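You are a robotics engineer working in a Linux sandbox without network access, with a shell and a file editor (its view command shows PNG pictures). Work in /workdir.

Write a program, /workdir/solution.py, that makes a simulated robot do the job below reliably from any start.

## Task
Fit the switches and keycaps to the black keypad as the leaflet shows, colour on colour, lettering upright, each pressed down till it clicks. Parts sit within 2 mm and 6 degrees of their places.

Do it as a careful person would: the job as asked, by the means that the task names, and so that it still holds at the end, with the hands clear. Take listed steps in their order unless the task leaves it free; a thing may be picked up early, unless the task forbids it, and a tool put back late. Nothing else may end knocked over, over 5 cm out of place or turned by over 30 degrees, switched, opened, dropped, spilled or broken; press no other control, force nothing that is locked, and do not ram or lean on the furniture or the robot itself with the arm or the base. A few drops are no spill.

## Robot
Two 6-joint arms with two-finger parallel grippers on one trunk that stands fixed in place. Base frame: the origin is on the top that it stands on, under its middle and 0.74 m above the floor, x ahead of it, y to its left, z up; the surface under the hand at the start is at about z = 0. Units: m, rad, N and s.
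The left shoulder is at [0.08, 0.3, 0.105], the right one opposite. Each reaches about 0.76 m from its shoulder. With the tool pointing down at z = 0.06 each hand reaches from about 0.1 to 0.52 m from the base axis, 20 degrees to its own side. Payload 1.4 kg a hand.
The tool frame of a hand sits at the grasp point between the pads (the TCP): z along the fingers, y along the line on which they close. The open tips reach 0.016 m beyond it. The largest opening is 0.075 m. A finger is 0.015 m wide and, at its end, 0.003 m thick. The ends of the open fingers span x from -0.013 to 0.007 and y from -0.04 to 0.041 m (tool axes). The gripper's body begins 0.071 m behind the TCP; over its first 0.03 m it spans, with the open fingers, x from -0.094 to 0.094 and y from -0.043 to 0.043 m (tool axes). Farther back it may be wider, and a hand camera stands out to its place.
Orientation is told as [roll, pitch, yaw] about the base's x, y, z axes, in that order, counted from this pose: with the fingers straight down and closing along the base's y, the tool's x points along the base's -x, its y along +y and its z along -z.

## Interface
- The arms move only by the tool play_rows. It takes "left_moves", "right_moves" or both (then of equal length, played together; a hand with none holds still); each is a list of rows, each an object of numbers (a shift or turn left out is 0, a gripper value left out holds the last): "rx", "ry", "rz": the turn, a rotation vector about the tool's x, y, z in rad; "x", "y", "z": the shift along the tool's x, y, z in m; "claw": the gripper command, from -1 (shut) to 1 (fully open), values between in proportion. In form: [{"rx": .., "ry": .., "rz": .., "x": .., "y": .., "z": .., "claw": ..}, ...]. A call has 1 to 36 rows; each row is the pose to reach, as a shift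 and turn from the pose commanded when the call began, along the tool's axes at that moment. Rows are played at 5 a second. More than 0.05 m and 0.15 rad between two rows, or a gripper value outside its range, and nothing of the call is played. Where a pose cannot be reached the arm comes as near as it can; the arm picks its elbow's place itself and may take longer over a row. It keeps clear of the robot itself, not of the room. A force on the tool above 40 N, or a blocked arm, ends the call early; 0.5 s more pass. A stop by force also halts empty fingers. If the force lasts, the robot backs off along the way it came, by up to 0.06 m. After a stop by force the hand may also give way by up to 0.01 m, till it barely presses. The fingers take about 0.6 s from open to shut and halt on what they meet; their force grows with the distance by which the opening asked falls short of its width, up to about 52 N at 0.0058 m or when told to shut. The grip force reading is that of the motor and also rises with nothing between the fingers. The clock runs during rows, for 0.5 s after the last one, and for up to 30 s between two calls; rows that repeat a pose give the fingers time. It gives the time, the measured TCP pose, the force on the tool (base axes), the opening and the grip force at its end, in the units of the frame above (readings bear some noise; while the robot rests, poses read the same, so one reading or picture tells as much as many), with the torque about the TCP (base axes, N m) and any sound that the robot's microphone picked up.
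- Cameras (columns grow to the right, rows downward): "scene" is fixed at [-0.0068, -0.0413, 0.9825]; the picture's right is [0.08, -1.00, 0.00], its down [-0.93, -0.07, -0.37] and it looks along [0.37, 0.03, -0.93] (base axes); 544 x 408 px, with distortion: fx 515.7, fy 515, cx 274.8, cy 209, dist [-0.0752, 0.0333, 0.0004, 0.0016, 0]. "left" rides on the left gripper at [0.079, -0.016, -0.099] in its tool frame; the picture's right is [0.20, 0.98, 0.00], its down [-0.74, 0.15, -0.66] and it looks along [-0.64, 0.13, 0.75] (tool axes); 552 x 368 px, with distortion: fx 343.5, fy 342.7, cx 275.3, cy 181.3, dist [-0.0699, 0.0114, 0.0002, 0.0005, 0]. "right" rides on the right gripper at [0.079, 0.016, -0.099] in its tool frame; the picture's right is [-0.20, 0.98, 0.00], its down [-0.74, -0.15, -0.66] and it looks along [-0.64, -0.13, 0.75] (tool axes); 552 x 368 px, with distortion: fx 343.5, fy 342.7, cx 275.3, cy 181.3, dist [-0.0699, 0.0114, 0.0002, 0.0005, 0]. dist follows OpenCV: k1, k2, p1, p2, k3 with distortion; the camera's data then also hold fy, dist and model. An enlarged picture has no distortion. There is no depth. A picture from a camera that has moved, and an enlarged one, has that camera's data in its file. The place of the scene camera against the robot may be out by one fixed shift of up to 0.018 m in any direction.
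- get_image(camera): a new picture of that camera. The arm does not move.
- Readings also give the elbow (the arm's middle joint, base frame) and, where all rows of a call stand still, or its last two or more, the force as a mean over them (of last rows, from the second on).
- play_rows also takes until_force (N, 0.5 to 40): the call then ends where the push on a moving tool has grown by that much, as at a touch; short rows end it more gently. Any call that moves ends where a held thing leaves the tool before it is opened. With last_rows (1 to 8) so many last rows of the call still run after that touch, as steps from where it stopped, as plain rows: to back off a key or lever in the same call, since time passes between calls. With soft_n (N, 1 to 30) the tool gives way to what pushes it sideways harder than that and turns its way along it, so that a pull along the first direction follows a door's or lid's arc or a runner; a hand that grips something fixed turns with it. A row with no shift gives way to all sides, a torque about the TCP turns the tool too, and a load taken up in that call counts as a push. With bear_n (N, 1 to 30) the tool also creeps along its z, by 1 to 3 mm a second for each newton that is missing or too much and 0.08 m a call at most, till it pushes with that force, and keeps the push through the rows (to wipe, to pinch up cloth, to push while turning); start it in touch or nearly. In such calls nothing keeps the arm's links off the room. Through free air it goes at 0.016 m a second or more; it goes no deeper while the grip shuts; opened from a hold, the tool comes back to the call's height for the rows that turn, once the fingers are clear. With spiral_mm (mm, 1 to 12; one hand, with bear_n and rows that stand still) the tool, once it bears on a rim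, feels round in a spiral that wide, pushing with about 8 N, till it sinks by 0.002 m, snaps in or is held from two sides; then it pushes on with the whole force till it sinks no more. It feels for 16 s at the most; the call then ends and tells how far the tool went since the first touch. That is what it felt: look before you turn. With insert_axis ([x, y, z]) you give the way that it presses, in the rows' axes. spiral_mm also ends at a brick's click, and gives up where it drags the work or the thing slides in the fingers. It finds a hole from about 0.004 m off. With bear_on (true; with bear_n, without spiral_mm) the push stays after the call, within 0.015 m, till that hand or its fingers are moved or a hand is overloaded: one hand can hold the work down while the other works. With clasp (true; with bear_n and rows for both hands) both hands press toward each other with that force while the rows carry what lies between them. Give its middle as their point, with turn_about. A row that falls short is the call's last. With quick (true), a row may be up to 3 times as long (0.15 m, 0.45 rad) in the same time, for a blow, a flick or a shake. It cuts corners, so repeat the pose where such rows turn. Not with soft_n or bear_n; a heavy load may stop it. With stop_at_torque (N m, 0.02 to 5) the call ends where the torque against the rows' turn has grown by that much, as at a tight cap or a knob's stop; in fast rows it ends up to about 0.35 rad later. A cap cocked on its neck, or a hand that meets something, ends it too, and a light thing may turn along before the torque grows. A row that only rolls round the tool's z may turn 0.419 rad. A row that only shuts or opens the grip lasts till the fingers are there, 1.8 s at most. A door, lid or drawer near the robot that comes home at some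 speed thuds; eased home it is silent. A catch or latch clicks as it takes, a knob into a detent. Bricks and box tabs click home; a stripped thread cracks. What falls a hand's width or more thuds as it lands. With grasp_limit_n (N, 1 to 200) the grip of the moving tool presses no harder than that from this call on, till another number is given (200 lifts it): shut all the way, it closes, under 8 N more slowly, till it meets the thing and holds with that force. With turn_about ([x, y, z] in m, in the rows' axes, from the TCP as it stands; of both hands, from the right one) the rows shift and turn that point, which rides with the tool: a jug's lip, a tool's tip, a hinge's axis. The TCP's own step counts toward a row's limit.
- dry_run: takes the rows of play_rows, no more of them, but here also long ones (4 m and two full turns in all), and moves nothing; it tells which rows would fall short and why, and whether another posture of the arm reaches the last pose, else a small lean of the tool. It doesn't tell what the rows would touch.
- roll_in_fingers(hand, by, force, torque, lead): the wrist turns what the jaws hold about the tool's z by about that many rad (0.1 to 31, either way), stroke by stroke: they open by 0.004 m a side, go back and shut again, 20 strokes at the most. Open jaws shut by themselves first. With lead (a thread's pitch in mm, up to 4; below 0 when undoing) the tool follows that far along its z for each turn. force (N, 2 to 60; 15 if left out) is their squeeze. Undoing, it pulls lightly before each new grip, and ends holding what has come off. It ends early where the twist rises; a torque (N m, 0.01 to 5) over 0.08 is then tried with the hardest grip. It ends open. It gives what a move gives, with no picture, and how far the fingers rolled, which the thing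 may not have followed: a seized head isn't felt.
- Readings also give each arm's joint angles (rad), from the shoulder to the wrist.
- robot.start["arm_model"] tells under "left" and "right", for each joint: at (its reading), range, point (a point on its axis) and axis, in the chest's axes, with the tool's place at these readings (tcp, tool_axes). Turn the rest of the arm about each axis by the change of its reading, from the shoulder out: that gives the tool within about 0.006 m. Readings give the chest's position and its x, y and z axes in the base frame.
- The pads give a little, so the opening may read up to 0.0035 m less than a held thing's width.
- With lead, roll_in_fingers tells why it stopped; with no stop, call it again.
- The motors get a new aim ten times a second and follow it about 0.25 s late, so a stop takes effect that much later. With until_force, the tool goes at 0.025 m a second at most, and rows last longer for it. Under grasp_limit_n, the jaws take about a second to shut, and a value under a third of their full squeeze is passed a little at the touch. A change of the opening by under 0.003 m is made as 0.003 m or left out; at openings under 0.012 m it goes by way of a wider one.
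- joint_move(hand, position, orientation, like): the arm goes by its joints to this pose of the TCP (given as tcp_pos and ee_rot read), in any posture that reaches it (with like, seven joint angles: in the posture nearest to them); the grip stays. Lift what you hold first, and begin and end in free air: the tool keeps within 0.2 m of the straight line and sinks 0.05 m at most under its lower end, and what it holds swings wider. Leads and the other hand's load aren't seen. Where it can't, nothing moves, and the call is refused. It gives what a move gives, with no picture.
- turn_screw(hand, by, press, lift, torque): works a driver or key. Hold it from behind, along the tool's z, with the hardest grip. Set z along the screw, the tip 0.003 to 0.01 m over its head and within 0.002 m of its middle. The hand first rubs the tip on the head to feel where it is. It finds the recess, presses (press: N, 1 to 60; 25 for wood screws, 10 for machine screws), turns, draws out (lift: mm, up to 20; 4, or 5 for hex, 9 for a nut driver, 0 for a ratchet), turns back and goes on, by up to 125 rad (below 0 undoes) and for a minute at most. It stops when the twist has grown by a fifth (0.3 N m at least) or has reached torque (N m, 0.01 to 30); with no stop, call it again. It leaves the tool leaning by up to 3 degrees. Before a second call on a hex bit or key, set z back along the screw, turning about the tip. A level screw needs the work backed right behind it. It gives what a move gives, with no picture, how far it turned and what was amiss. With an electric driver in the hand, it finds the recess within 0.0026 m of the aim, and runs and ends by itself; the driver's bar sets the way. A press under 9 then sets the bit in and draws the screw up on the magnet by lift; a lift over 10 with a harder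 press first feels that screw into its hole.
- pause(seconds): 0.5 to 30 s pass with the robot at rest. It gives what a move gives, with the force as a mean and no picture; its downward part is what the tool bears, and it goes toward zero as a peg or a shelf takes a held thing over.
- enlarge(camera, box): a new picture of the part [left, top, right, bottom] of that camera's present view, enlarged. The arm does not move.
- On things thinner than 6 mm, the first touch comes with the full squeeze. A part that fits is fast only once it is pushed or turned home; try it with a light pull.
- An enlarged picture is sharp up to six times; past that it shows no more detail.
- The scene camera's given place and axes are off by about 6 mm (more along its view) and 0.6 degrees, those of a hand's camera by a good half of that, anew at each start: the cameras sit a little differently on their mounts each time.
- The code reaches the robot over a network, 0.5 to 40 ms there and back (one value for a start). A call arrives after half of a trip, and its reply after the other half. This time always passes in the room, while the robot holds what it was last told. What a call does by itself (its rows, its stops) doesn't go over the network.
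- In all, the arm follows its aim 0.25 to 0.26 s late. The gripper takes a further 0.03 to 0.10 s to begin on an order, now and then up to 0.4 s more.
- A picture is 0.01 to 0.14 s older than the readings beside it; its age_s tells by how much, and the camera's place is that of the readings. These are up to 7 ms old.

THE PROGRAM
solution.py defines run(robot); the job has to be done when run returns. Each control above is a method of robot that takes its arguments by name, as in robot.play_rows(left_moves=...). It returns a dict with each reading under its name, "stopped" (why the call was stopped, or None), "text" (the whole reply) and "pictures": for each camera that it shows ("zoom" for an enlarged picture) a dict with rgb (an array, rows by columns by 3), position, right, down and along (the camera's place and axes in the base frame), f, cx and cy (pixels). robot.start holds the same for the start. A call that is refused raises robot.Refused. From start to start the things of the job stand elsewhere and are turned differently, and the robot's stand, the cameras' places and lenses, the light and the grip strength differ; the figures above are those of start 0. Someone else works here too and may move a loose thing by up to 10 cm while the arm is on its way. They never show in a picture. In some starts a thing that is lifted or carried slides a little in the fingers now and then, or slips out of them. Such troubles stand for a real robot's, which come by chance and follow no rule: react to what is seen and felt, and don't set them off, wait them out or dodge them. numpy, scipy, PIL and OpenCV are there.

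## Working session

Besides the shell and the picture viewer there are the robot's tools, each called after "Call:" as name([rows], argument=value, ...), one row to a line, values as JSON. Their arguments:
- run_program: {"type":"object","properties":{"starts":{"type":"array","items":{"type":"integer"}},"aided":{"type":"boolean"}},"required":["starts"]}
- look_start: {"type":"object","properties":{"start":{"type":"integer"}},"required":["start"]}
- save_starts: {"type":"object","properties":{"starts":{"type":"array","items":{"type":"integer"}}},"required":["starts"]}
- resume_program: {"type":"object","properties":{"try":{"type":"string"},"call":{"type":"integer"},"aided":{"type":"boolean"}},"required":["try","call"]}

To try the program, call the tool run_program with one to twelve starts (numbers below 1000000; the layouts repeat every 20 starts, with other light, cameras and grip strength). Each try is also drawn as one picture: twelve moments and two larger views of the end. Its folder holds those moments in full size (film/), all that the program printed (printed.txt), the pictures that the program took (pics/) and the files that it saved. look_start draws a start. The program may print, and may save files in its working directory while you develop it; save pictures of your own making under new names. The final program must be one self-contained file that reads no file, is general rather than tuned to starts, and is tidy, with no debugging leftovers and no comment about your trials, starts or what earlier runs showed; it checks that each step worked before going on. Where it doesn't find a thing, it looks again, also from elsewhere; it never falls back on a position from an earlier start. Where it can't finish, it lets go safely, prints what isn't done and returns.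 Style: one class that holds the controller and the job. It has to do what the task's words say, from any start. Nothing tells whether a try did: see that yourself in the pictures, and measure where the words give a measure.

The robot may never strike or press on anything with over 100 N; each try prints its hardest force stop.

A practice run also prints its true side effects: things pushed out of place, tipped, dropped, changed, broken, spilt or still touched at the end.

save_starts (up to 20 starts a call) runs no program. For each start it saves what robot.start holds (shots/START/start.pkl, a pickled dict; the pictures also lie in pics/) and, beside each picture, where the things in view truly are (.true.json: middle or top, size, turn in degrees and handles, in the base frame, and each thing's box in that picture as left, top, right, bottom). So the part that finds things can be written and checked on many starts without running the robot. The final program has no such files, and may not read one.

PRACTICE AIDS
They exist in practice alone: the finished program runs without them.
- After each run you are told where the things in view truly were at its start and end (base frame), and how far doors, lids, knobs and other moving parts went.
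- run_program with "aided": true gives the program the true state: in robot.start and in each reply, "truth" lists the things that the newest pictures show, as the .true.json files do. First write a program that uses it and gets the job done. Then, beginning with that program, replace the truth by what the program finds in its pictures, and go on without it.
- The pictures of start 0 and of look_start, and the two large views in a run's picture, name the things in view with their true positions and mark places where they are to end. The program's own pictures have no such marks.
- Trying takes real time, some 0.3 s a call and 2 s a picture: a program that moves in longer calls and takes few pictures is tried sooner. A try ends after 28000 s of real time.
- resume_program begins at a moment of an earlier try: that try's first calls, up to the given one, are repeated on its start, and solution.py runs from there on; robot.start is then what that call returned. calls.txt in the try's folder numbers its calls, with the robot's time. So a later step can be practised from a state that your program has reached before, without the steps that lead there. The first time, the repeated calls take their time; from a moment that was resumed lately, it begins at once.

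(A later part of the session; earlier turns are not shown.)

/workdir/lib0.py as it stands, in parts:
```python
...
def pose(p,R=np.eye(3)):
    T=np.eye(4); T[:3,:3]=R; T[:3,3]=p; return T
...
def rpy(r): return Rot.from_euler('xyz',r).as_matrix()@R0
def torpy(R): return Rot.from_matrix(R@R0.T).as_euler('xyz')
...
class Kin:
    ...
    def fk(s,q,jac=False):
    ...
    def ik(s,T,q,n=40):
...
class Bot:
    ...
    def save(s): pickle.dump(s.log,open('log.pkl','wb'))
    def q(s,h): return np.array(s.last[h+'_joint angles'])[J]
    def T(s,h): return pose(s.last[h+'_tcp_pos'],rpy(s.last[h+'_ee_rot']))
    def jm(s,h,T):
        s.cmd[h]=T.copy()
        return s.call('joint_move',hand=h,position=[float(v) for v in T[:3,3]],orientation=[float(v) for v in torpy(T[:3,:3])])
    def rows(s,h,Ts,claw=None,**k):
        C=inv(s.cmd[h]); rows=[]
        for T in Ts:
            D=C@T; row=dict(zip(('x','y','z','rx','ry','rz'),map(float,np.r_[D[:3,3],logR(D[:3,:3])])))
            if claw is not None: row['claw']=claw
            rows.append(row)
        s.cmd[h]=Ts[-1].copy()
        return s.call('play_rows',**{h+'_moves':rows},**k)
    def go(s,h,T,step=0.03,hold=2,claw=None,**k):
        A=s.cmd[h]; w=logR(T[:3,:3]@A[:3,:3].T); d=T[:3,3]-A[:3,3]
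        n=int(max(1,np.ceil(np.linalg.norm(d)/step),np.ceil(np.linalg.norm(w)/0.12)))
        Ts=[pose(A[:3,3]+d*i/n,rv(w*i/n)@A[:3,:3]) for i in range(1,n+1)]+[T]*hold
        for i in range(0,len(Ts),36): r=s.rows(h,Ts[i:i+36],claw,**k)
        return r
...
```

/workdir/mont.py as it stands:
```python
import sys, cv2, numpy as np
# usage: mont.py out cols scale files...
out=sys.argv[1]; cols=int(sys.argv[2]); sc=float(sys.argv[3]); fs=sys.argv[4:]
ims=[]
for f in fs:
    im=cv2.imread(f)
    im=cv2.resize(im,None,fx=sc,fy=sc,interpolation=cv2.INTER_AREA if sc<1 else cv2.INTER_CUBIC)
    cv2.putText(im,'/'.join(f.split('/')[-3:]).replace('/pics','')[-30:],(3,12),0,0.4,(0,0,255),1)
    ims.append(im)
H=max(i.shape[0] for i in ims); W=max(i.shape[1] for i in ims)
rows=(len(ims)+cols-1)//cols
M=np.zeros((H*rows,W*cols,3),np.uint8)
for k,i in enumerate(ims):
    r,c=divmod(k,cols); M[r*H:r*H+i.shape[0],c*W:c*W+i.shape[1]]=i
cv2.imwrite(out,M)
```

```bash
cd /workdir && cat vis0.py && cat fing.py
```

```text
exec(open('/workdir/lib0.py').read())
import glob, json
from scipy.spatial import ConvexHull
from scipy.ndimage import map_coordinates, gaussian_filter1d
HUE=dict(red=2,orange=23,yellow=46,green=134,blue=218)
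def loadpics(d):
    L=pickle.load(open(d+'/log.pkl','rb')); fs=[f for f in sorted(glob.glob(d+'/pics/*.png')) if '/000_' not in f]; out=[]
    for i,e in enumerate(L):
        for c,p in e['reply']['pictures'].items():
            p=dict(p); p['file']=fs[len(out)]; p['rgb']=cv2.imread(p['file'])[...,::-1].copy(); p['kind']=c; p['e']=e; p['call']=i+1
            p['T']=pose(p['position'],Rot.from_matrix(np.c_[p['right'],p['down'],p['along']]).as_matrix()); out.append(p)
    return out
def ring(wx,wy,z,r=0,n=3,dy=0,slope=0):
    if r==0: P=np.array([[sx*wx/2,sy*wy/2] for sx,sy in((1,1),(-1,1),(-1,-1),(1,-1))])
    else:
        P=np.array([[sx*(wx/2-r)+r*np.cos(a),sy*(wy/2-r)+r*np.sin(a)] for k,(sx,sy) in enumerate(((1,1),(-1,1),(-1,-1),(1,-1))) for a in k*np.pi/2+np.linspace(0,np.pi/2,n+1)])
    return np.c_[P+[0,dy],z+slope*P[:,1]]*1e-3
def circle(r,z,n=16):
    a=np.arange(n)*2*np.pi/n; return np.c_[r*np.cos(a),r*np.sin(a),np.full(n,z)]*1e-3
def solid(label,*rings):
    V=np.vstack(rings); H=ConvexHull(V); E=[]
    for f,(tri,nb) in enumerate(zip(H.simplices,H.neighbors)):
        for k in range(3):
            g=nb[k]
            if g>f and H.equations[f,:3]@H.equations[g,:3]<0.99999: E.append((*np.delete(tri,k),f,g))
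    return dict(label=label,V=V,eq=H.equations,E=np.array(E),pl=np.unique(H.equations.round(7),axis=0))
def cast(model,o,D):
    best=np.full(len(D),np.inf); who=np.full(len(D),-1)
    for k,s in enumerate(model):
        den=D@s['pl'][:,:3].T; num=-(s['pl'][:,:3]@o+s['pl'][:,3])
        t=num/np.where(abs(den)<1e-12,1e-12,den)
        t0=np.where(den<0,t,-np.inf).max(1); t1=np.where(den>=0,t,np.inf).min(1)
        hit=(t0<t1)&(t0<best); best[hit]=t0[hit]; who[hit]=k
    return who
def proj(p,X): return X[:,:2]/X[:,2:]*p['f']+[p['cx'],p['cy']]
def tr(T,X): return X@T[:3,:3].T+T[:3,3]
def rays(p,u): return np.c_[(u-[p['cx'],p['cy']])/p['f'],np.ones(len(u))]
def outline(p,model,T,gap=4):
    o=inv(T)[:3,3]; out=[]; px=T[2,3]/p['f']
    for k,s in enumerate(model):
        front=s['eq'][:,:3]@o+s['eq'][:,3]>0
        c=proj(p,tr(T,s['V'])); mid=c.mean(0)
        for i,j,f,g in s['E'][front[s['E'][:,2]]!=front[s['E'][:,3]]]:
            d=c[j]-c[i]; L=np.hypot(*d); m=int(L/gap)
            if m<1: continue
            n=np.array([d[1],-d[0]])/L
            if n@(c[i]-mid)<0: n=-n
            for t in (np.arange(m)+.5)/m: out.append((k,i,j,t,*n,*(s['V'][i]*(1-t)+s['V'][j]*t)))
    S=np.array(out); X=S[:,6:9]; n=S[:,4:6]; u=proj(p,tr(T,X))
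    lab=np.array([s['label'] for s in model]+[0])
    w=[cast(model,o,rays(p,u+a*n)@T[:3,:3]) for a in(-0.2,0.2,2.5,-2.5)]
    li,lo=lab[w[0]],lab[w[1]]
    ok=(w[0]==S[:,0])&(li!=lo)&(lab[w[2]]==lo)&(lab[w[3]]==li)
    return S[ok],li[ok],lo[ok]
def channels(p,hue):
    im=p['rgb'].astype(np.float32); m=im.mean(2); sat=np.ptp(im,axis=2)/(im.max(2)+1)
    ok=(sat<0.25)&(m>40)&(m<240); im=im/np.median(im[ok]/m[ok,None],0)
    w=cv2.cvtColor(np.float32([[[hue,1,1]]]),cv2.COLOR_HSV2RGB)[0,0]; w-=w.mean(); w/=np.linalg.norm(w)
    return im@w,im.mean(2)
def measure(ch,u,n,sign,R,mn):
    s=np.arange(-R-3,R+3.01,0.5); P=u[:,None]+s[None,:,None]*n[:,None]; t=n[:,::-1]*[1,-1]
    prof=sum(map_coordinates(ch,[P[...,1]+a*t[:,1:],P[...,0]+a*t[:,:1]],order=1,mode='nearest') for a in(-1,0,1))/3
    g=-sign[:,None]*gaussian_filter1d(prof,1.6,axis=1,order=1)*2
    sc=g*np.exp(-0.5*(s/(R+.5))**2); sc[:,:5]=0; sc[:,-5:]=0
    k=sc.argmax(1).clip(4,len(s)-5); idx=np.arange(len(u)); a,b,c=g[idx,k-1],g[idx,k],g[idx,k+1]
    off=s[k]+0.5*np.clip((a-c)/(2*np.minimum(a-2*b+c,-1e-6)),-1,1)
    H,W=ch.shape; ins=(u[:,0]>R+2)&(u[:,0]<W-R-3)&(u[:,1]>R+2)&(u[:,1]<H-R-3)
    return off,(b>mn)&ins
def jac(p,T,X,n):
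    C=tr(T,X); G=np.c_[n,-(n*C[:,:2]).sum(1)/C[:,2]]*(p['f']/C[:,2:])
    return np.c_[G,np.cross(C-T[:3,3],G)]
def step(T,d): return pose(T[:3,3]+d[:3],rv(d[3:])@T[:3,:3])
def observe(p,ch,model,T,R):
    S,li,lo=outline(p,model,T); X=S[:,6:9]; n=S[:,4:6]; u=proj(p,tr(T,X))
    col=(li==1)|(lo==1)
    o1,k1=measure(ch[0],u,n,np.where(li==1,1,-1),R,3); o2,k2=measure(ch[1],u,n,-np.ones(len(u)),R,2)
    off=np.where(col,o1,o2); ok=np.where(col,k1,k2)
    return S[ok],(u+off[:,None]*n)[ok],len(S)
def track(p,ch,model,T,Rs=(20,12,8,5,3,2,2)):
    for R in Rs:
        S,m,N=observe(p,ch,model,T,R); X=S[:,6:9]; n=S[:,4:6]
        for it in range(4):
            r=((m-proj(p,tr(T,X)))*n).sum(1); w=1/(1+(r/max(0.5,R/4))**2); Jm=jac(p,T,X,n)
            Hm=Jm.T@(w[:,None]*Jm)+np.diag([0,0,1e4,300,300,300])*R
            T=step(T,np.linalg.solve(Hm,Jm.T@(w*r)))
    return T,(abs(r)<1).sum()/N,np.sqrt((w*r*r).sum()/w.sum())
def labels(p,model,T,sc,size):
    im=np.zeros(size,np.uint8); o=inv(T)[2,3]
    zs=[s['V'][:,2].mean() for s in model]
    for k in sorted(range(len(model)),key=lambda k:-abs(zs[k]-o)):
        cv2.fillConvexPoly(im,cv2.convexHull((proj(p,tr(T,model[k]['V']))*sc*16).astype(np.int32)),model[k]['label'],shift=4)
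    return im
def init(p,ch,model,Rs,depth):
    col=(ch[0]>0.25*ch[1])&(ch[0]>12); n,L,st,c=cv2.connectedComponentsWithStats(col.astype(np.uint8))
    k=1+np.argmax(st[1:,4]/(1+np.hypot(*(c[1:]-[276,184]).T)/60)**2); obs=(L==k).astype(np.uint8); obs[(ch[1]<0.45*np.median(ch[1]))&~col]=2
    small=obs[::4,::4]; best=[]
    for R in Rs:
        T=pose(rays(p,c[k][None])[0]*depth,R)
        for it in range(3):
            im=labels(p,model,T,.25,small.shape); y,x=np.nonzero(im==1)
            if len(x)==0: break
            u=proj(p,T[None,:3,3])[0]; f=np.sqrt(len(x)*16/st[k,4])
            T[:3,3]=rays(p,(c[k]-(np.array([x.mean(),y.mean()])*4-u)/f)[None])[0]*T[2,3]*f
        im=labels(p,model,T,.25,small.shape)
        best.append((((im==small)&(im>0)).sum()/((im>0)|(small==1)).sum(),T))
    return max(best,key=lambda b:b[0])
def draw(p,model,T,sc=1):
    im=cv2.resize(p['rgb'][...,::-1],None,fx=sc,fy=sc,interpolation=cv2.INTER_CUBIC); S,li,lo=outline(p,model,T)
    for u in proj(p,tr(T,S[:,6:9])): cv2.circle(im,tuple((((u+.5)*sc-.5)*16).astype(int)),10,(255,0,255),-1,shift=4)
    return im
SW=dict(lw=13.9,lz=-5,bw=12.1,bz=-6,pr=2,pz=-8.6,pr2=1.3,pz2=-9.3,fz=1,tw0=14.2,tw1=12.6,tz=6.6,tr=0.7,sx=6.5,sy=5,sz=9,cw=4.1,ct=1.3,cz=12.6)
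def switch(d):
    return [solid(2,circle(d['pr2'],d['pz2']),circle(d['pr'],d['pz']),circle(d['pr'],d['bz'])),
      solid(2,ring(d['bw'],d['bw'],d['bz']),ring(d['lw'],d['lw'],d['lz']),ring(d['lw'],d['lw'],0)),
      solid(1,ring(15.6,15.6,0),ring(15.6,15.6,d['fz'])),
      solid(1,ring(d['tw0'],d['tw0'],d['fz'],d['tr']),ring(d['tw1'],d['tw1'],d['tz'],d['tr'])),
      solid(1,ring(d['sx'],d['sy'],d['tz']),ring(d['sx'],d['sy'],d['sz'])),
      solid(1,ring(d['cw'],d['ct'],d['sz']),ring(d['cw'],d['ct'],d['cz'])),
      solid(1,ring(d['ct'],d['cw'],d['sz']),ring(d['ct'],d['cw'],d['cz']))]
CAP=dict(r0=0.8,wx=14.5,wy=14.5,z=11.5,r1=2,dy=0,slope=0)
def cap(d): return [solid(1,ring(18,18,0,d['r0']),ring(d['wx'],d['wy'],d['z'],d['r1'],4,d['dy'],d['slope']))]
def bundle(views,make,d,rounds=4):
    keys=list(d)
    for rd in range(rounds):
        M=make(d); Ms=[make({**d,k:d[k]+1e-3}) for k in keys]; Hs=np.eye(len(keys))*2.; g=np.zeros(len(keys))
        for v in views:
            p,ch=v['p'],v['ch']; v['T'],v['q'],v['rms']=track(p,ch,M,v['T'],(6,3,2) if rd<2 else (2,2)); T=v['T']
            S,m,N=observe(p,ch,M,T,6 if rd<2 else 2); n=S[:,4:6]; X=S[:,6:9]
            f=lambda MM:((proj(p,tr(T,np.array([MM[int(k)]['V'][int(i)]*(1-t)+MM[int(k)]['V'][int(j)]*t for k,i,j,t in S[:,:4]])))-m)*n).sum(1)
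            r=f(M); D=np.array([(f(MM)-r)/1e-3 for MM in Ms]).T; w=1/(1+(r/(2 if rd<2 else .6))**2); Jm=jac(p,T,X,n)
            A=Jm.T@(w[:,None]*Jm); B=Jm.T@(w[:,None]*D)
            Hs+=D.T@(w[:,None]*D)-B.T@np.linalg.solve(A,B); g+=D.T@(w*r)-B.T@np.linalg.solve(A,Jm.T@(w*r))
        dd=-np.linalg.solve(Hs,g); d={k:d[k]+x for k,x in zip(keys,dd)}
    return d
exec(open('vis0.py').read())
np.set_printoptions(precision=2,suppress=True,linewidth=160)
# x, y(outward), z in mm, origin at the middle of the tips' end
P=np.array([[4.5,0,-0.4],[-4.5,0,-0.4],[4.5,1.9,0],[4.3,2.9,-1],[-4.5,2.9,-1],[4.8,0.0,-12],[4.5,8,-24],[5,0.8,-24],[-28,0.8,-24],[-26,8,-24],[4.5,15,-40],[5.2,1.5,-40],[-43,1.5,-40],[-40,15,-40]])
IDX=[[0,1,2,3,4,5,6,7,8,9],[6,7,8,9,10,11,12,13]]
def fingers(P,op): return [solid(2,(P[i]*[1,s,1]+[0,s*op*500,0])*1e-3) for s in(1,-1) for i in IDX]
cams=[]
for d in('runs/010_start0','runs/010_start2','runs/011_start5'):
    ps=loadpics(d)
    for h in('left','right'):
        pp=[p for p in ps if p['e']['args']['camera']==h]; l=pp[0]['e']['last']
        Tt=pose(l[h+'_tcp_pos'],rpy(l[h+'_ee_rot'])); T0=inv(pp[0]['T'])@Tt@pose([0,0,0.016])
        for p in pp: p['op']=p['e']['last'][h+'_opening']; g=p['rgb'].astype(np.float32).mean(2); p['ch']=(g*0,g)
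        p=pp[0]; S,_,_=outline(p,fingers(P,p['op']),T0); u=proj(p,tr(T0,S[:,6:9])); n=S[:,4:6]; g=p['ch'][1]
        f=lambda x:g[x[:,1].astype(int).clip(0,367),x[:,0].astype(int).clip(0,551)]
        sh=max(((f(u+[a,b]+4*n)-f(u+[a,b]-4*n)).mean(),a,b) for a in range(-50,51,2) for b in range(-50,51,2))
        T=T0.copy(); T[:2,3]+=np.array(sh[1:])*T[2,3]/p['f']; cams.append(dict(pp=pp,T=T,T0=T0,h=h)); print(d,h,sh,[p['op'] for p in pp])
Pn=P.copy(); N=P.size
for rd,R in enumerate((25,20,15,12,8,8,5,5,4,3,3,2,2,2)):
    H=np.zeros((N+6*len(cams),)*2); g=np.zeros(len(H)); rs=[]
    for ci,c in enumerate(cams):
        T=c['T']; sl=slice(N+6*ci,N+6*ci+6)
        for p in c['pp']:
            S,m,_=observe(p,p['ch'],fingers(P,p['op']),T,R); X=S[:,6:9]; n=S[:,4:6]
            r=((m-proj(p,tr(T,X)))*n).sum(1); w=1/(1+(r/max(.6,R/3))**2); Jp=jac(p,T,X,n); G=Jp[:,:3]@T[:3,:3]*1e-3
            Jm=np.zeros((len(S),len(H))); Jm[:,sl]=Jp
            for row,(k,i,j,t) in enumerate(S[:,:4]):
                s=1 if k<2 else -1; ii=IDX[int(k)%2]
                for v,a in((ii[int(i)],1-t),(ii[int(j)],t)): Jm[row,3*v:3*v+3]+=a*G[row]*[1,s,1]
            H+=Jm.T@(w[:,None]*Jm)*.1; g+=Jm.T@(w*r)*.1; rs+=list(r)
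        e=np.r_[c['T0'][:3,3]-T[:3,3],logR(c['T0'][:3,:3]@T[:3,:3].T)]; W=np.r_[[1/.01**2]*3,[1/.01**2]*3]
        H[sl,sl]+=np.diag(W); g[sl]+=W*e
    W=np.full(N,1/1.5**2); W[[0,2]]=100; H[:N,:N]+=np.diag(W); g[:N]+=W*(Pn-P).ravel()
    d=np.linalg.solve(H,g); P=P+d[:N].reshape(-1,3)
    for ci,c in enumerate(cams): c['T']=step(c['T'],d[N+6*ci:N+6*ci+6])
print(np.percentile(np.abs(rs),[50,90]),'\n',P.round(2).tolist())
for c in cams:
    E=inv(c['T0'])@c['T']; M=c['T0']@inv(c['T']); print(c['h'],'G in nominal',E[:3,3]*1e3,np.degrees(logR(E[:3,:3])),'cam shift',(inv(c['T'])[:3,3]-inv(c['T0'])[:3,3])*1e3)
c=cams[1]; cv2.imwrite('v/a.png',np.hstack([draw(p,fingers(P,p['op']),c['T']) for p in (c['pp'][0],c['pp'][1],c['pp'][4])]))
```

View /workdir/start0/pics/000_scene.png

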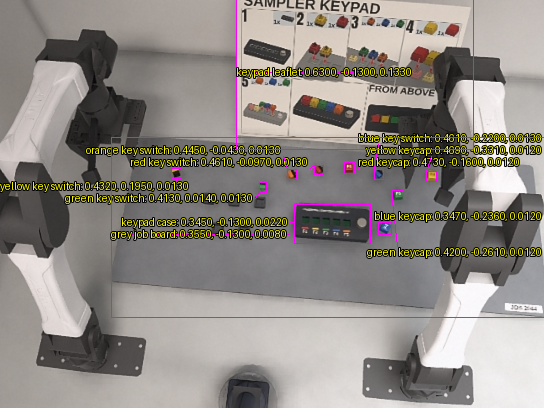

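```bash
cd /workdir && cat kcal.py && cat e4.py && cat reach.py && ls v runs && cat shots/0/pics/000_scene.true.json | head -c 2500
```

```text
import os; os.environ['OMP_NUM_THREADS']='1'; os.environ['OPENBLAS_NUM_THREADS']='1'
exec(open('vis0.py').read())
from scipy.optimize import least_squares
np.set_printoptions(precision=2,suppress=True,linewidth=160)
V=pickle.load(open('kviews.pkl','rb')); RK=rv([0,0,-np.pi/2])
def grav(K,q):
    T=np.eye(4); A=[];P=[];Ts=[]
    for i in range(6):
        A.append(T[:3,:3]@K.ax[i]); P.append(T[:3,:3]@K.pt[i]+T[:3,3])
        R=rv(K.ax[i]*(q[i]-K.q0[i])); T=T@pose(K.pt[i]-R@K.pt[i],R)
    T=T@K.T0; ms=[(1,1.4,(P[1]+P[2])/2),(2,1.0,(P[2]+P[3])/2),(3,0.4,(P[3]+P[4])/2),(4,0.4,P[5]),(5,0.6,tr(T,np.array([[-0.04,0,-0.08]]))[0])]
    return np.array([sum(m*9.81*A[j]@np.cross(c-P[j],[0,0,-1]) for k,m,c in ms if k>=j) for j in range(6)])
for d,s in(('runs/009_start0',0),('runs/009_start2',2)):
    K=Kin(pickle.load(open(f'shots/{s}/start.pkl','rb')),'right'); vs=[v for v in V if v['d']==d and v['cc']>0.9]; D=[]
    for v in vs:
        l=v['p']['e']['last']; Tt=pose(l['right_tcp_pos'],rpy(l['right_ee_rot'])); q=np.array(l['right_joint angles'])[J]
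        q,_=K.ik(Tt,q); qc,_=K.ik(v['p']['e']['cmd']['right'],q)
        D.append((q,inv(K.fk(q))@v['p']['T'],v['T'],grav(K,q),qc-q))
    def res(x,mode):
        out=[]
        for q,M,Tk,g,e in D:
            qq=q+x[:6]
            if mode>0: qq=qq+x[18:24]*g
            if mode>1: qq=qq+x[24:30]*np.tanh(g/0.1)
            if mode>2: qq=qq+x[30:36]*np.tanh(e/0.005)
            W=K.fk(qq)@M@pose(x[6:9],rv(x[9:12]))@Tk; E=inv(pose(np.array(vs[0]['kp'])+x[12:15],RK@rv(x[15:18])))@W
            out.append(np.r_[E[:3,3]*1e3,np.degrees(logR(E[:3,:3]))*2])
        return np.r_[np.ravel(out),x[:6]/.03,x[6:9]/.003,x[9:12]/.006,x[12:15]/[1e-4,1e-4,.003],x[15:18]/1e-4,x[18:]/.03]
    print(d,len(D),'raw',np.sqrt((res(np.zeros(36),0)[:6*len(D)].reshape(-1,6)**2).mean(0)))
    for mode in range(4):
        r=least_squares(res,np.zeros(36),args=(mode,),loss='soft_l1',x_scale=.01,max_nfev=12); E=r.fun[:6*len(D)].reshape(-1,6)
        print(mode,'rms',np.sqrt((E**2).mean(0)),'off',np.degrees(r.x[:6]),'cam',r.x[6:9]*1e3,np.degrees(r.x[9:12]),'kz',round(r.x[14]*1e3,1))
        for k in range(mode): print('      ',np.degrees(r.x[18+6*k:24+6*k]))
def run(robot):
    b=Bot(robot); rng=np.random.default_rng(0); np.set_printoptions(precision=1,suppress=True,linewidth=150)
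    try:
        for h,sg in(('left',1),('right',-1)):
            b.jm(h,pose([0.36,0.29*sg,0.13],rpy([0,0,0]))); b.go(h,pose([0.36,0.29*sg,0.3],rpy([0,-1.1,0])),hold=4)
            for claw in (1,0.3,-0.5,-0.9):
                b.go(h,b.cmd[h],claw=claw,hold=5)
                b.zoomat(h,[276,170],300 if claw>0 else 170)
                if claw==1:
                    for u in ([178,165 if sg<0 else 130],[372,130 if sg<0 else 165]): b.zoomat(h,u,130)
        h='right'; K=b.kin[h]
        T0=pose([0.345,-0.1,0.08],rpy([0,0,1.57])); b.go(h,T0); q0,_=K.ik(T0,b.q(h))
        def err(T): return np.r_[(b.T(h)[:3,3]-T[:3,3])*1e3,(K.ik(b.T(h),b.q(h))[0]-K.ik(T,b.q(h))[0])*1e3]
        def trial(name,f,n=8):
            E=[]
            for i in range(n):
                q=q0+rng.normal(0,0.004,6); 
                b.rows(h,[K.fk(q+rng.choice([-1,1],6)*0.025)]*2,quick=True)
                b.rows(h,[K.fk(x) for x in f(q)],quick=True); E.append(err(K.fk(q)))
            E=np.array(E); print('%-12s'%name,'mean',E.mean(0),'sd',E.std(0))
        sg=np.array([1,-1,-1,1,1,1.]); w=np.array([7,15,15,12,12,12])*1e-3
        trial('plain',lambda q:[q]*2)
        trial('step',lambda q:[q+sg*w*3]*2+[q]*2)
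        trial('ramp',lambda q:[q+sg*w*3]*2+[q+sg*w*k for k in(2.5,2,1.5,1,.5,0,0)])
        trial('slowramp',lambda q:[q+sg*w*3]*2+[q+sg*w*k for k in np.linspace(3,0,16)])
        trial('dither8',lambda q:[q+sg*w*k*(-1)**i for i,k in enumerate(np.linspace(2.5,0.8,8))]+[q])
        trial('dither16',lambda q:[q+sg*w*k*(-1)**i for i,k in enumerate(np.linspace(2.2,0.8,16))]+[q])
        trial('dither2x',lambda q:[q+sg*w*k*(-1)**(i//2) for i,k in enumerate(np.repeat(np.linspace(1.6,0.6,10),2))]+[q])
    finally: b.save()
exec(open('lib0.py').read())
st=pickle.load(open('shots/0/start.pkl','rb')); K=Kin(st,'right')
print(K.ik(pose([0.4,-0.13,0.15],rpy([0,0,0])),K.q0))
for z in (0.025,0.06,0.10):
  print('z',z,'  rows: tilt(+ = camera down), cols: yaw 0,30,...,180')
  for tilt in (-35,-20,0,20,35,50):
    out=[]
    for yaw in range(0,181,30):
        ok=[]
        for r in np.arange(0.12,0.72,0.02):
            R=rpy([0,-np.radians(tilt),np.radians(yaw)])
            q,e=K.ik(pose([0.06+r,-0.3,z],R),[0,.6,1.3,1.2,1.57,-min(1.9,np.radians(yaw))],25)
            if e<5e-4: ok.append(r)
        out.append('%.2f-%.2f'%(min(ok),max(ok)) if ok else '    -    ')
    print('%4d'%tilt,' '.join(out))
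print(rpy([0,-0.5,0])@[0.079,0,-0.099])
runs:
002_start1
003_start0
004_start0
005_start0
006_start0
007_start0
008_start0
009_start0
009_start2
010_start0
010_start2
011_start5

v:
a.png
b.png
{"time_s": 0.0, "things": [{"name": "red key switch", "centre": [0.461, -0.097, 0.013], "size": [0.016, 0.016, 0.022], "yaw": 127.0, "tilt": 102, "foot_top_z": [0.003, 0.023], "box": [314, 165, 323, 174]}, {"name": "red keycap", "centre": [0.473, -0.16, 0.012], "size": [0.018, 0.018, 0.012], "yaw": -84.0, "tilt": 0, "foot_top_z": [0.006, 0.018], "box": [344, 162, 354, 173]}, {"name": "yellow key switch", "centre": [0.432, 0.195, 0.013], "size": [0.016, 0.016, 0.022], "yaw": 24.0, "tilt": 102, "foot_top_z": [0.003, 0.023], "box": [171, 168, 181, 178]}, {"name": "yellow keycap", "centre": [0.469, -0.331, 0.012], "size": [0.018, 0.018, 0.012], "yaw": 88.0, "tilt": 0, "foot_top_z": [0.006, 0.018], "box": [426, 171, 436, 181]}, {"name": "green key switch", "centre": [0.413, 0.014, 0.013], "size": [0.016, 0.016, 0.022], "yaw": -179.0, "tilt": 102, "foot_top_z": [0.003, 0.023], "box": [259, 182, 266, 192]}, {"name": "green keycap", "centre": [0.42, -0.261, 0.012], "size": [0.018, 0.018, 0.012], "yaw": -77.0, "tilt": 0, "foot_top_z": [0.006, 0.018], "box": [392, 190, 403, 201]}, {"name": "blue key switch", "centre": [0.461, -0.22, 0.013], "size": [0.016, 0.016, 0.022], "yaw": 138.0, "tilt": 102, "foot_top_z": [0.003, 0.023], "box": [374, 169, 383, 179]}, {"name": "blue keycap", "centre": [0.347, -0.236, 0.012], "size": [0.018, 0.018, 0.012], "yaw": -26.0, "tilt": 0, "foot_top_z": [0.006, 0.018], "box": [378, 222, 391, 234]}, {"name": "orange key switch", "centre": [0.445, -0.043, 0.013], "size": [0.016, 0.016, 0.022], "yaw": 119.0, "tilt": 102, "foot_top_z": [0.003, 0.023], "box": [287, 169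, 296, 179]}, {"name": "orange keycap", "centre": [0.417, -0.448, 0.012], "size": [0.018, 0.018, 0.012], "yaw": 95.0, "tilt": 0, "foot_top_z": [0.006, 0.018]}, {"name": "keypad case", "centre": [0.345, -0.13, 0.022], "size": [0.144, 0.064, 0.031], "yaw": -90.0, "tilt": 0, "foot_top_z": [0.006, 0.037], "box": [294, 204, 370, 243]}, {"name": "grey job board", "centre": [0.355, -0.13, 0.008], "size": [0.84, 0.32, 0.015], "yaw": -90.0, "tilt": 0, "foot_top_z": [0.0, 0.015], "box": [111, 137, 549, 317]}, {"name": "keypad leaflet", "centre": [0.63, -0.13, 0.133], "size": [0.42, 0.193, 0.265], "yaw": -90.0, "tilt": 0, "foot_top_z": [0.0, 0.265], "box": [236, -6, 473, 149]}]}
```

```bash
cd /workdir && python3 - <<'E'
import json,glob
for s in range(20):
    seen={}
    for f in glob.glob(f'shots/{s}/pics/*.true.json'):
        t=json.load(open(f))
        t=t if isinstance(t,list) else t.get('things',t)
        for o in t: seen[o['name']]=o
    if s==0: print(list(seen))
    def P(n):
        o=seen.get(n)
        if not o: return '      --        '
        p=o.get('middle') or o.get('top'); return '(%3d,%4d,%4d)'%(p[0]*1000,p[1]*1000,o.get('turn_deg',o.get('turn',[0,0,0]))[2] if isinstance(o.get('turn_deg',o.get('turn',[0,0,0])),list) else o.get('turn_deg',o.get('turn',0)))
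    print(s,P('keypad case'),'S',*[P(c+' key switch') for c in('red','yellow','green','blue','orange')])
    print('                  C',*[P(c+' keycap') for c in('red','yellow','green','blue','orange')])
E
```

```text
['red key switch', 'red keycap', 'yellow key switch', 'yellow keycap', 'green key switch', 'green keycap', 'blue key switch', 'blue keycap', 'orange key switch', 'orange keycap', 'keypad case', 'grey job board', 'keypad leaflet']Traceback (most recent call last):
  File "<stdin>", line 13, in <module>
  File "<stdin>", line 12, in P
TypeError: 'NoneType' object is not subscriptable
```

```bash
cd /workdir && python3 - <<'E'
import json,glob
for s in range(20):
    seen={}
    for f in glob.glob(f'shots/{s}/pics/*.true.json'):
        for o in json.load(open(f))['things']: seen[o['name']]=o
    def P(n):
        o=seen.get(n)
        if not o: return '      --       '
        p=o['centre']; return '(%3d,%4d,%4d)'%(p[0]*1000,p[1]*1000,o['yaw'])
    print('%2d'%s,P('keypad case'),'S',*[P(c+' key switch') for c in('red','yellow','green','blue','orange')])
    print('                   C',*[P(c+' keycap') for c in('red','yellow','green','blue','orange')])
E
ls runs/009_start0/pics | head -80 | tr '\n' ' '; ls runs/008_start0/pics | tr '\n' ' '
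```

```text
 0 (345,-130, -90) S (461, -97, 127) (432, 195,  24) (413,  14,-179) (461,-220, 138) (445, -43, 119)
                   C (473,-160, -84) (469,-331,  88) (420,-261, -77) (347,-236, -26) (417,-448,  95)
 1 (295, -80, -90) S (352,  54, -60) (397, 227, 156) (298, 132,-105) (426, 144, -22) (373,-213,  69)
                   C (412,-203,  70) (318,-277, -40) (402, -70, -67) (340,  18, -93)       --       
 2 (295, -80, -90) S (390, -44,  80) (300, 179,  71) (296,  60, -53) (354, 100, 124) (317,-181, -36)
                   C (373,-287, 104) (317,-214,  73) (317,  20, 125) (381, -81, 162) (361,-363, -72)
 3 (295,-130, -90) S (354,-167, -43) (303, 167, -30) (390,-235,-152) (297,-243,  92) (310, -17, -39)
                   C (385,-334,  41) (363, -69,  12) (399, -91,-144) (414,-290, -67) (422,-359, -11)
 4 (295,-180, -90) S (388,  -1, 130) (329, 158,-126) (385,-131,-101) (366,  39,  15) (357, -86,  -3)
                   C (364,-338,  92) (426,-139,  48) (314,-386, -42) (383,-401, 142) (374,-513,  90)
 5 (345,-130, -90) S (360, -28,-166) (358, 111,  -2) (349,  28, 168) (440,  64, 108) (319, -21,-172)
                   C (430, -96, -49) (443,-306, -73) (409,-143, 113) (371,-318, 131) (333,-467,  36)
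 6 (295, -30, -90) S (280, 168, -15) (400, 245,  89) (384,-139, -91) (395, 117, 110) (412,   0,  46)
                   C (316,-129,-131) (328,-237, 107) (418,-114,-145) (285,-166,  16) (394,-306, 149)
 7 (345, -80, -90) S (412,  48,  21) (338, 221, 146) (317,-226, 150) (466, 133,  13) (410, -36,  17)
                   C (412,-302, -36) (476,-211,  77) (449, -23,-151) (468,-257, -99) (333,-386, -46)
 8 (345,-130, -90) S (437,-111,-169) (422, 153, -34) (464,-180,  36) (441,  44,-143) (442,  11, -63)
                   C (467,-354, 172) (397,-242, -10) (421,-310,  80) (469,-220, 161) (343,-407, 143)
 9 (345, -80, -90) S (455,-134,-118) (446, 157,-140) (318,  42,  -1) (399,-183,  11) (478,-101, -69)
                   C (418,-224, 144) (477,-271, -72) (344,-271, -29) (415,-267, 143) (398,-347, -95)
10 (295,-230, -90) S (390, -72, 107)       --        (377,-109,  50) (281,-332, 169) (380,-300, -24)
                   C (374,-348,  49) (330,-445,  24) (290,-129, -63) (394,-184,  78) (293,-540,-175)
11 (345, -30, -90) S (464, 128, -94) (389, 310,-132) (420,  -5,-173) (328,-213, -32) (433,  27, -45)
                   C (441, -92, -60) (406,-232, 179) (475,  73,-114) (480,   3,  45) (350,-338, 129)
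12 (345,-230, -90) S (457, -64, -59) (391,  73, -98) (452,-309, 125) (328,-384, 126) (321, -85, 166)
                   C (404,-395,  94) (358,-436, -81) (472,-262,  49) (413,-450,  32) (415,-507, 149)
13 (345,-130, -90) S (445,  78,-102) (451, 141,-156) (414, -27,  25) (477,  16, -56) (353,  24,  16)
                   C (435,-106, -89) (342,-239, 159) (464,-206, -98) (472,-164,-111) (411,-369, -38)
14 (295, -80, -90) S (307,-184,  79) (327, 234,-152) (349,   6,-161) (382,-148,-150) (394,  54,   9)
                   C (419,-270, 152) (290,-244, -23) (387,   3, 162) (320,-284, 101) (351,-371,-147)
15 (295,-180, -90) S (427, -15, 168) (346, 152,  45) (353, -69, 170) (353,-114,  10) (426,-155,  33)
                   C (341,-283,-172) (415,-191,-169) (374,-206,  56) (399,-250, 171) (284,-515, -61)
16 (295, -80, -90) S (317,  35, 164) (314, 219, 148) (431,-148,   2) (429,-176,  99) (421, 144,  53)
                   C (309,-241, -47) (419, -58, -15) (376,-150, 113) (393,-210,-174) (375,-322,  38)
17 (345, -80, -90) S (408,-164,  12) (419, 175,  67) (318,  56, 138) (459,  47,-108) (476, 114, -54)
                   C (324,-210,  40) (436, -93,  61) (465, -51, -96) (435,-280,  78) (409,-379,  95)
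18 (295, -30, -90) S (373,  28,-122) (356, 317,  23)       --        (359, -84,  68) (299, 164, 165)
                   C (329,-133,  31) (404,-105, -15) (414, -49, 159) (428,  72,  65) (415,-264, 105)
19 (345, -80, -90) S (468, 109,  54) (395, 240, -63) (451,  50, 153) (440,-177,-171) (419, -46,-103)
                   C (403,-111,  98) (479,-244, -16) (339,-265,-107) (344,-197, -73) (402,-368,  94)
000_left.json 000_left.png 000_right.json 000_right.png 000_scene.json 000_scene.png 004_right.json 004_right.png 005_zoom.json 005_zoom.png 008_right.json 008_right.png 009_zoom.json 009_zoom.png 011_right.json 011_right.png 012_zoom.json 012_zoom.png 015_right.json 015_right.png 016_zoom.json 016_zoom.png 018_right.json 018_right.png 019_zoom.json 019_zoom.png 022_right.json 022_right.png 023_zoom.json 023_zoom.png 025_right.json 025_right.png 026_zoom.json 026_zoom.png 030_zoom.json 030_zoom.png 033_zoom.json 033_zoom.png 035_zoom.json 035_zoom.png 038_zoom.json 038_zoom.png 041_zoom.json 041_zoom.png 043_zoom.json 043_zoom.png 046_zoom.json 046_zoom.png 048_zoom.json 048_zoom.png 051_zoom.json 051_zoom.png 054_zoom.json 054_zoom.png 058_zoom.json 058_zoom.png 060_zoom.json 060_zoom.png 063_zoom.json 063_zoom.png 065_zoom.json 065_zoom.png 067_zoom.json 067_zoom.png 070_zoom.json 070_zoom.png 072_zoom.json 072_zoom.png 075_zoom.json 075_zoom.png 077_zoom.json 077_zoom.png 080_zoom.json 080_zoom.png 083_zoom.json 083_zoom.png 087_zoom.json 087_zoom.png 089_zoom.json 089_zoom.png 000_left.json 000_left.png 000_right.json 000_right.png 000_scene.json 000_scene.png 004_right.json 004_right.png 005_zoom.json 005_zoom.png 008_right.json 008_right.png 009_zoom.json 009_zoom.png 011_right.json 011_right.png 012_zoom.json 012_zoom.png 015_right.json 015_right.png 016_zoom.json 016_zoom.png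 018_right.json 018_right.png 019_zoom.json 019_zoom.png 022_right.json 022_right.png 
```

```bash
cd /workdir && python3 mont.py v/a.png 3 1 runs/009_start0/pics/004_right.png runs/009_start0/pics/005_zoom.png runs/009_start0/pics/008_right.png runs/009_start0/pics/015_right.png runs/009_start0/pics/025_right.png runs/009_start0/pics/026_zoom.png && ls runs/00[3-7]*/pics | tr '\n' ' ' | sed 's/[0-9a-z_]*\.json //g' | head -c 3000
```

```text
runs/003_start0/pics: 000_left.png 000_right.png 000_scene.png 001_zoom.png 002_zoom.png 003_zoom.png 004_zoom.png 005_zoom.png 006_zoom.png 007_zoom.png 008_zoom.png 009_zoom.png 010_zoom.png  runs/004_start0/pics: 000_left.png 000_right.png 000_scene.png 006_right.png 009_right.png 010_scene.png 012_left.png 013_right.png 014_zoom.png  runs/005_start0/pics: 000_left.png 000_right.png 000_scene.png 044_zoom.png 045_zoom.png 046_zoom.png 050_zoom.png 051_zoom.png 052_zoom.png 055_zoom.png 056_zoom.png 057_zoom.png  runs/006_start0/pics: 000_left.png 000_right.png 000_scene.png 003_zoom.png 004_zoom.png 009_zoom.png 010_zoom.png  runs/007_start0/pics: 000_left.png 000_right.png 000_scene.png 
```

View /workdir/v/a.png

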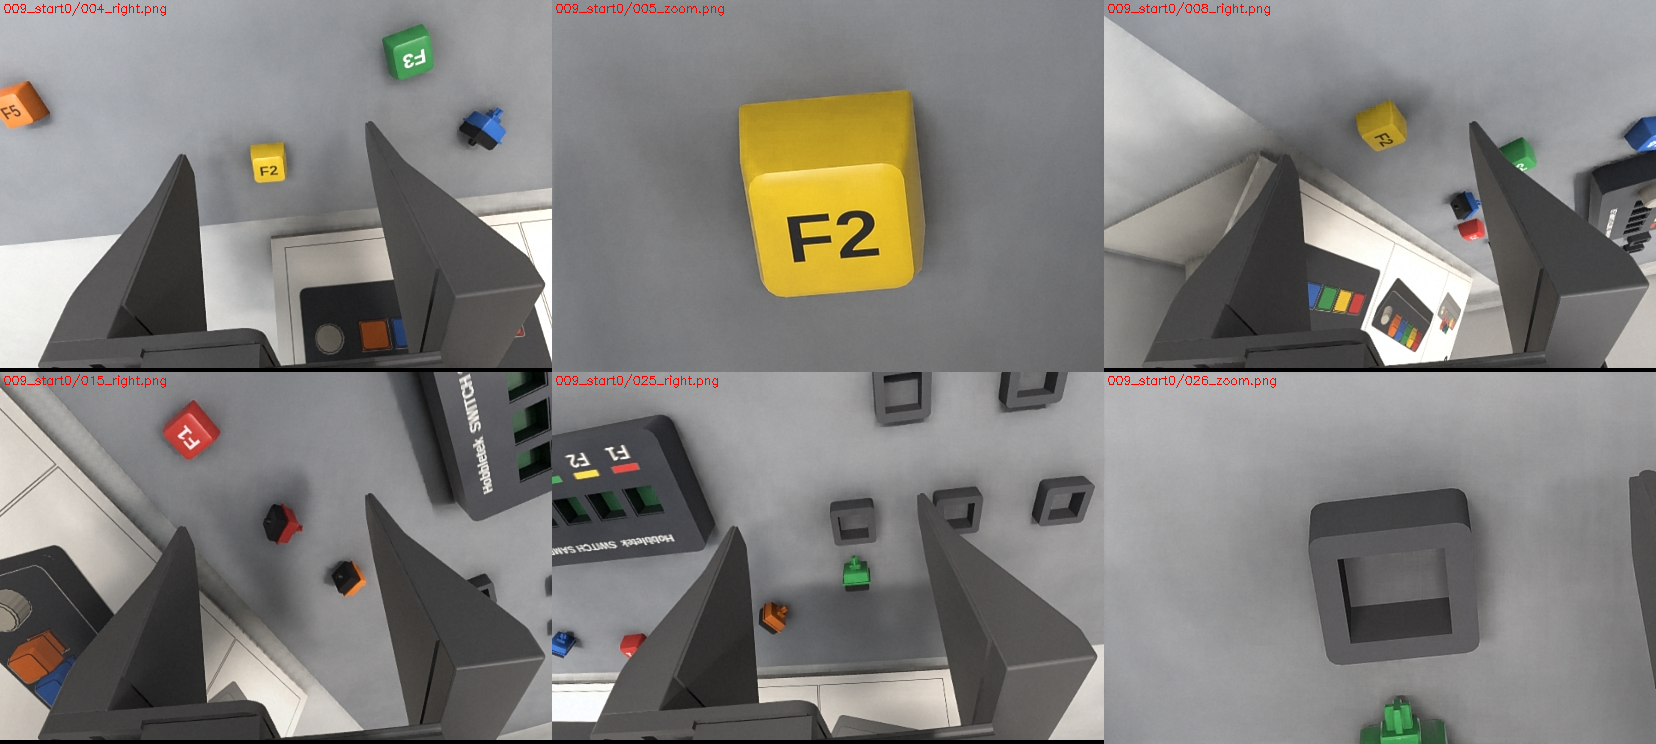

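```bash
cd /workdir && export OMP_NUM_THREADS=1
python3 - <<'E'
exec(open('lib0.py').read())
np.set_printoptions(precision=4,suppress=True,linewidth=160)
st=pickle.load(open('shots/5/start.pkl','rb'))
print([k for k in st]); m=st['arm_model']['right']
for k,v in m.items(): print(k,np.array(v))
for s in range(20):
    t=pickle.load(open(f'shots/{s}/start.pkl','rb')); print(t['chest position'],np.array(t['chest axes']).ravel()[:2],t['arm_model']['right']['point'][0],t['right_tcp_pos'])
K=Kin(st,'right'); L=pickle.load(open('runs/011_start5/log.pkl','rb'))
E=[];Tq=[];D=[]
for e in L[30:]:
    if e['name']!='play_rows': continue
    l=e['last']; T=pose(l['right_tcp_pos'],rpy(l['right_ee_rot'])); q0=np.array(l['right_joint angles'])[J]; q,_=K.ik(T,q0); qc,_=K.ik(e['cmd']['right'],q)
    D.append(q-q0);E.append(qc-q); Tq.append(K.fk(q,True)[1].T@np.r_[l['right_ft_force'],l['right_torque']])
E=np.array(E);Tq=np.array(Tq); print(np.mean(D,0),np.std(D,0))
for j in range(6): print(j,np.polyfit(E[:,j],Tq[:,j],1),np.corrcoef(E[:,j],Tq[:,j])[0,1],E[:,j].std())
print(L[-1]['reply']['text'])
E
```

```text
['stopped', 'text', 'time_s', 'left_tcp_pos', 'left_ee_rot', 'left_ft_force', 'left_torque', 'left_opening', 'left_gripper_force', 'left_joint angles', 'left_elbow', 'right_tcp_pos', 'right_ee_rot', 'right_ft_force', 'right_torque', 'right_opening', 'right_gripper_force', 'right_joint angles', 'right_elbow', 'chest position', 'chest axes', 'pictures', 'arm_model']
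at [0.0078 0.4414 0.     1.2863 1.4252 1.5596 0.0143]
range [[-2.5831  3.0194]
 [-1.5359  2.0595]
 [ 0.      0.    ]
 [ 0.0349  3.0543]
 [-1.5359  1.5359]
 [ 0.0349  3.1067]
 [-2.0595  2.0595]]
point [[ 0.06   -0.3    -0.0409]
 [ 0.08   -0.2998  0.    ]
 [ 0.08   -0.2998  0.    ]
 [ 0.1928 -0.2989  0.2387]
 [ 0.4441 -0.2969  0.2597]
 [ 0.4828 -0.2967  0.1853]
 [ 0.4429 -0.2966  0.1504]]
axis [[ 0.      0.      1.    ]
 [-0.0079  1.      0.    ]
 [ 0.      0.      0.    ]
 [-0.0079  1.      0.    ]
 [-0.0079  1.      0.    ]
 [-0.9999 -0.0079  0.0113]
 [-0.0114  0.0111 -0.9999]]
slides [False False False False False False False]
tcp [ 0.3974 -0.2948  0.02  ]
tool_axes [[-0.9999  0.0065  0.0115]
 [ 0.0066  0.9999  0.011 ]
 [-0.0114  0.0111 -0.9999]]
[0.0001, 0.0001, 0.105] [1. 0.] [0.06, -0.3, -0.0409] [0.3982, -0.2942, 0.124]
[0.0, -0.0, 0.1051] [1. 0.] [0.06, -0.3, -0.0409] [0.3973, -0.2941, 0.125]
[-0.0, -0.0, 0.1047] [1. 0.] [0.06, -0.3, -0.0409] [0.3978, -0.2948, 0.1247]
[0.0001, -0.0001, 0.1051] [1. 0.] [0.06, -0.3, -0.0409] [0.3973, -0.2952, 0.1248]
[0.0001, 0.0001, 0.1049] [1. 0.] [0.06, -0.3, -0.0409] [0.3987, -0.2936, 0.1252]
[-0.0001, -0.0001, 0.1049] [1. 0.] [0.06, -0.3, -0.0409] [0.3974, -0.2948, 0.125]
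[0.0, -0.0, 0.105] [1. 0.] [0.06, -0.3, -0.0409] [0.3978, -0.294, 0.1245]
[0.0, -0.0001, 0.1049] [1. 0.] [0.06, -0.3, -0.0409] [0.3983, -0.2951, 0.1251]
[0.0, -0.0001, 0.1049] [1. 0.] [0.06, -0.3, -0.0409] [0.3977, -0.294, 0.1251]
[-0.0001, -0.0001, 0.1049] [1. 0.] [0.06, -0.3, -0.0409] [0.3987, -0.2944, 0.1251]
[-0.0001, 0.0, 0.105] [1. 0.] [0.06, -0.3, -0.0409] [0.3987, -0.2941, 0.1244]
[-0.0001, -0.0, 0.1051] [1. 0.] [0.06, -0.3, -0.0409] [0.3976, -0.2945, 0.1246]
[0.0001, -0.0, 0.1049] [1. 0.] [0.06, -0.3, -0.0409] [0.398, -0.2943, 0.1244]
[-0.0001, 0.0, 0.105] [1. 0.] [0.06, -0.3, -0.0409] [0.3982, -0.2947, 0.1249]
[0.0, -0.0001, 0.105] [1. 0.] [0.06, -0.3, -0.0409] [0.3983, -0.2947, 0.1247]
[-0.0, 0.0001, 0.105] [1. 0.] [0.06, -0.3, -0.0409] [0.3981, -0.2939, 0.1247]
[0.0001, -0.0, 0.1052] [1. 0.] [0.06, -0.3, -0.0409] [0.398, -0.2946, 0.125]
[0.0, 0.0001, 0.1049] [1. 0.] [0.06, -0.3, -0.0409] [0.3984, -0.2941, 0.1249]
[-0.0, -0.0001, 0.105] [1. 0.] [0.06, -0.3, -0.0409] [0.3978, -0.2943, 0.1242]
[0.0001, -0.0001, 0.1049] [1. 0.] [0.06, -0.3, -0.0409] [0.3979, -0.295, 0.1248]
[-0.0001  0.0007 -0.0012  0.0006 -0.0001 -0.0001] [0.0007 0.0009 0.0013 0.0012 0.0008 0.0008]
0 [-10.6158   0.0153] -0.2697756384313419 0.00494990540100183
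1 [-10.2886   0.0354] -0.39969616140930675 0.014364415367043502
2 [-32.4194   0.1129] -0.7292016216242148 0.013446442416392727
3 [0.1769 0.0831] 0.004131493089144772 0.009330783912442827
4 [-0.7045 -0.0102] -0.0761813631530544 0.010423333300704864
5 [-1.8252  0.014 ] -0.27578396963629004 0.009797431542611866
time_s: 236.1
left_tcp_pos: [0.3586, 0.2904, 0.2975]
left_ee_rot: [-0.009, -1.094, 0.003]
left_ft_force: [-1.1, 0.2, 0.0]
left_torque: [-0.02, 0.0, -0.04]
left_opening: 0.0038
left_gripper_force: 0.0
left_joint angles: [0.051, -0.55, 0.0, 1.88, 0.717, 1.611, 0.024]
left_elbow: [-0.0581, 0.3061, 0.3298]
right_tcp_pos: [0.3428, -0.1002, 0.0779]
right_ee_rot: [0.012, 0.0, 1.574]
right_ft_force: [-0.2, 0.0, -0.2]
right_torque: [-0.02, 0.01, 0.01]
right_opening: 0.0038
right_gripper_force: 0.1
right_joint angles: [0.707, 0.41, 0.0, 1.517, 1.223, 1.562, -0.867]
right_elbow: [0.1552, -0.2189, 0.3471]
right joints allow a turn about the tool's z of: [2.967, -1.047]
chest position: [-0.0001, -0.0001, 0.1049]
chest axes: [[1.0, 0.0, 0.0], [0.0, 1.0, 0.0], [0.0, 0.0, 1.0]]
```

```bash
cd /workdir && cat > e5.py <<'E'
def run(robot):
    b=Bot(robot); np.set_printoptions(precision=1,suppress=True,linewidth=170); h='right'; K=b.kin[h]
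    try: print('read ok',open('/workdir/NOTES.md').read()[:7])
    except Exception as e: print('no read',e)
    def show(tag):
        T=b.T(h); q,_=K.ik(T,b.q(h)); qc,_=K.ik(b.cmd[h],q); W=np.r_[b.last[h+'_ft_force'],b.last[h+'_torque']]
        print(tag,T[:3,3]*1e3,np.degrees(torpy(T[:3,:3])),'dq',(qc-q)*1e3,'F',W[:3],'tau',np.round(K.fk(q,True)[1].T@W,2).tolist())
    try:
        R=rpy([0,0,1.57]); P=np.array([0.27,-0.2,0])
        b.jm(h,pose(P+[0,0,0.09],R)); b.go(h,pose(P+[0,0,0.06],R),claw=-1,hold=5)
        for z in (0.045,0.035,0.028,0.022,0.016,0.01,0.004,-0.002,-0.008,-0.014,-0.02,-0.026):
            r=b.go(h,pose(P+[0,0,z],R),step=0.003,hold=3); show('%5.0f'%(z*1e3))
            if r['stopped'] or abs(b.last[h+'_ft_force'][2])>25: break
        b.go(h,pose(P+[0,0,0.06],R)); b.jm(h,pose(P+[0,0,0.06],R)); b.go(h,pose(P+[0,0,0.03],R),step=0.005); show('up')
        for f in (5,12,20):
            r=b.rows(h,[b.cmd[h]]*15,bear_n=f); show('bear%d'%f); print(r['text'].split('time_s')[0])
        b.go(h,b.cmd[h]@pose([0,0,-0.04])); show('up')
    finally: b.save()
E
cat lib0.py e5.py > solution.py
```

```text
(no output)
```

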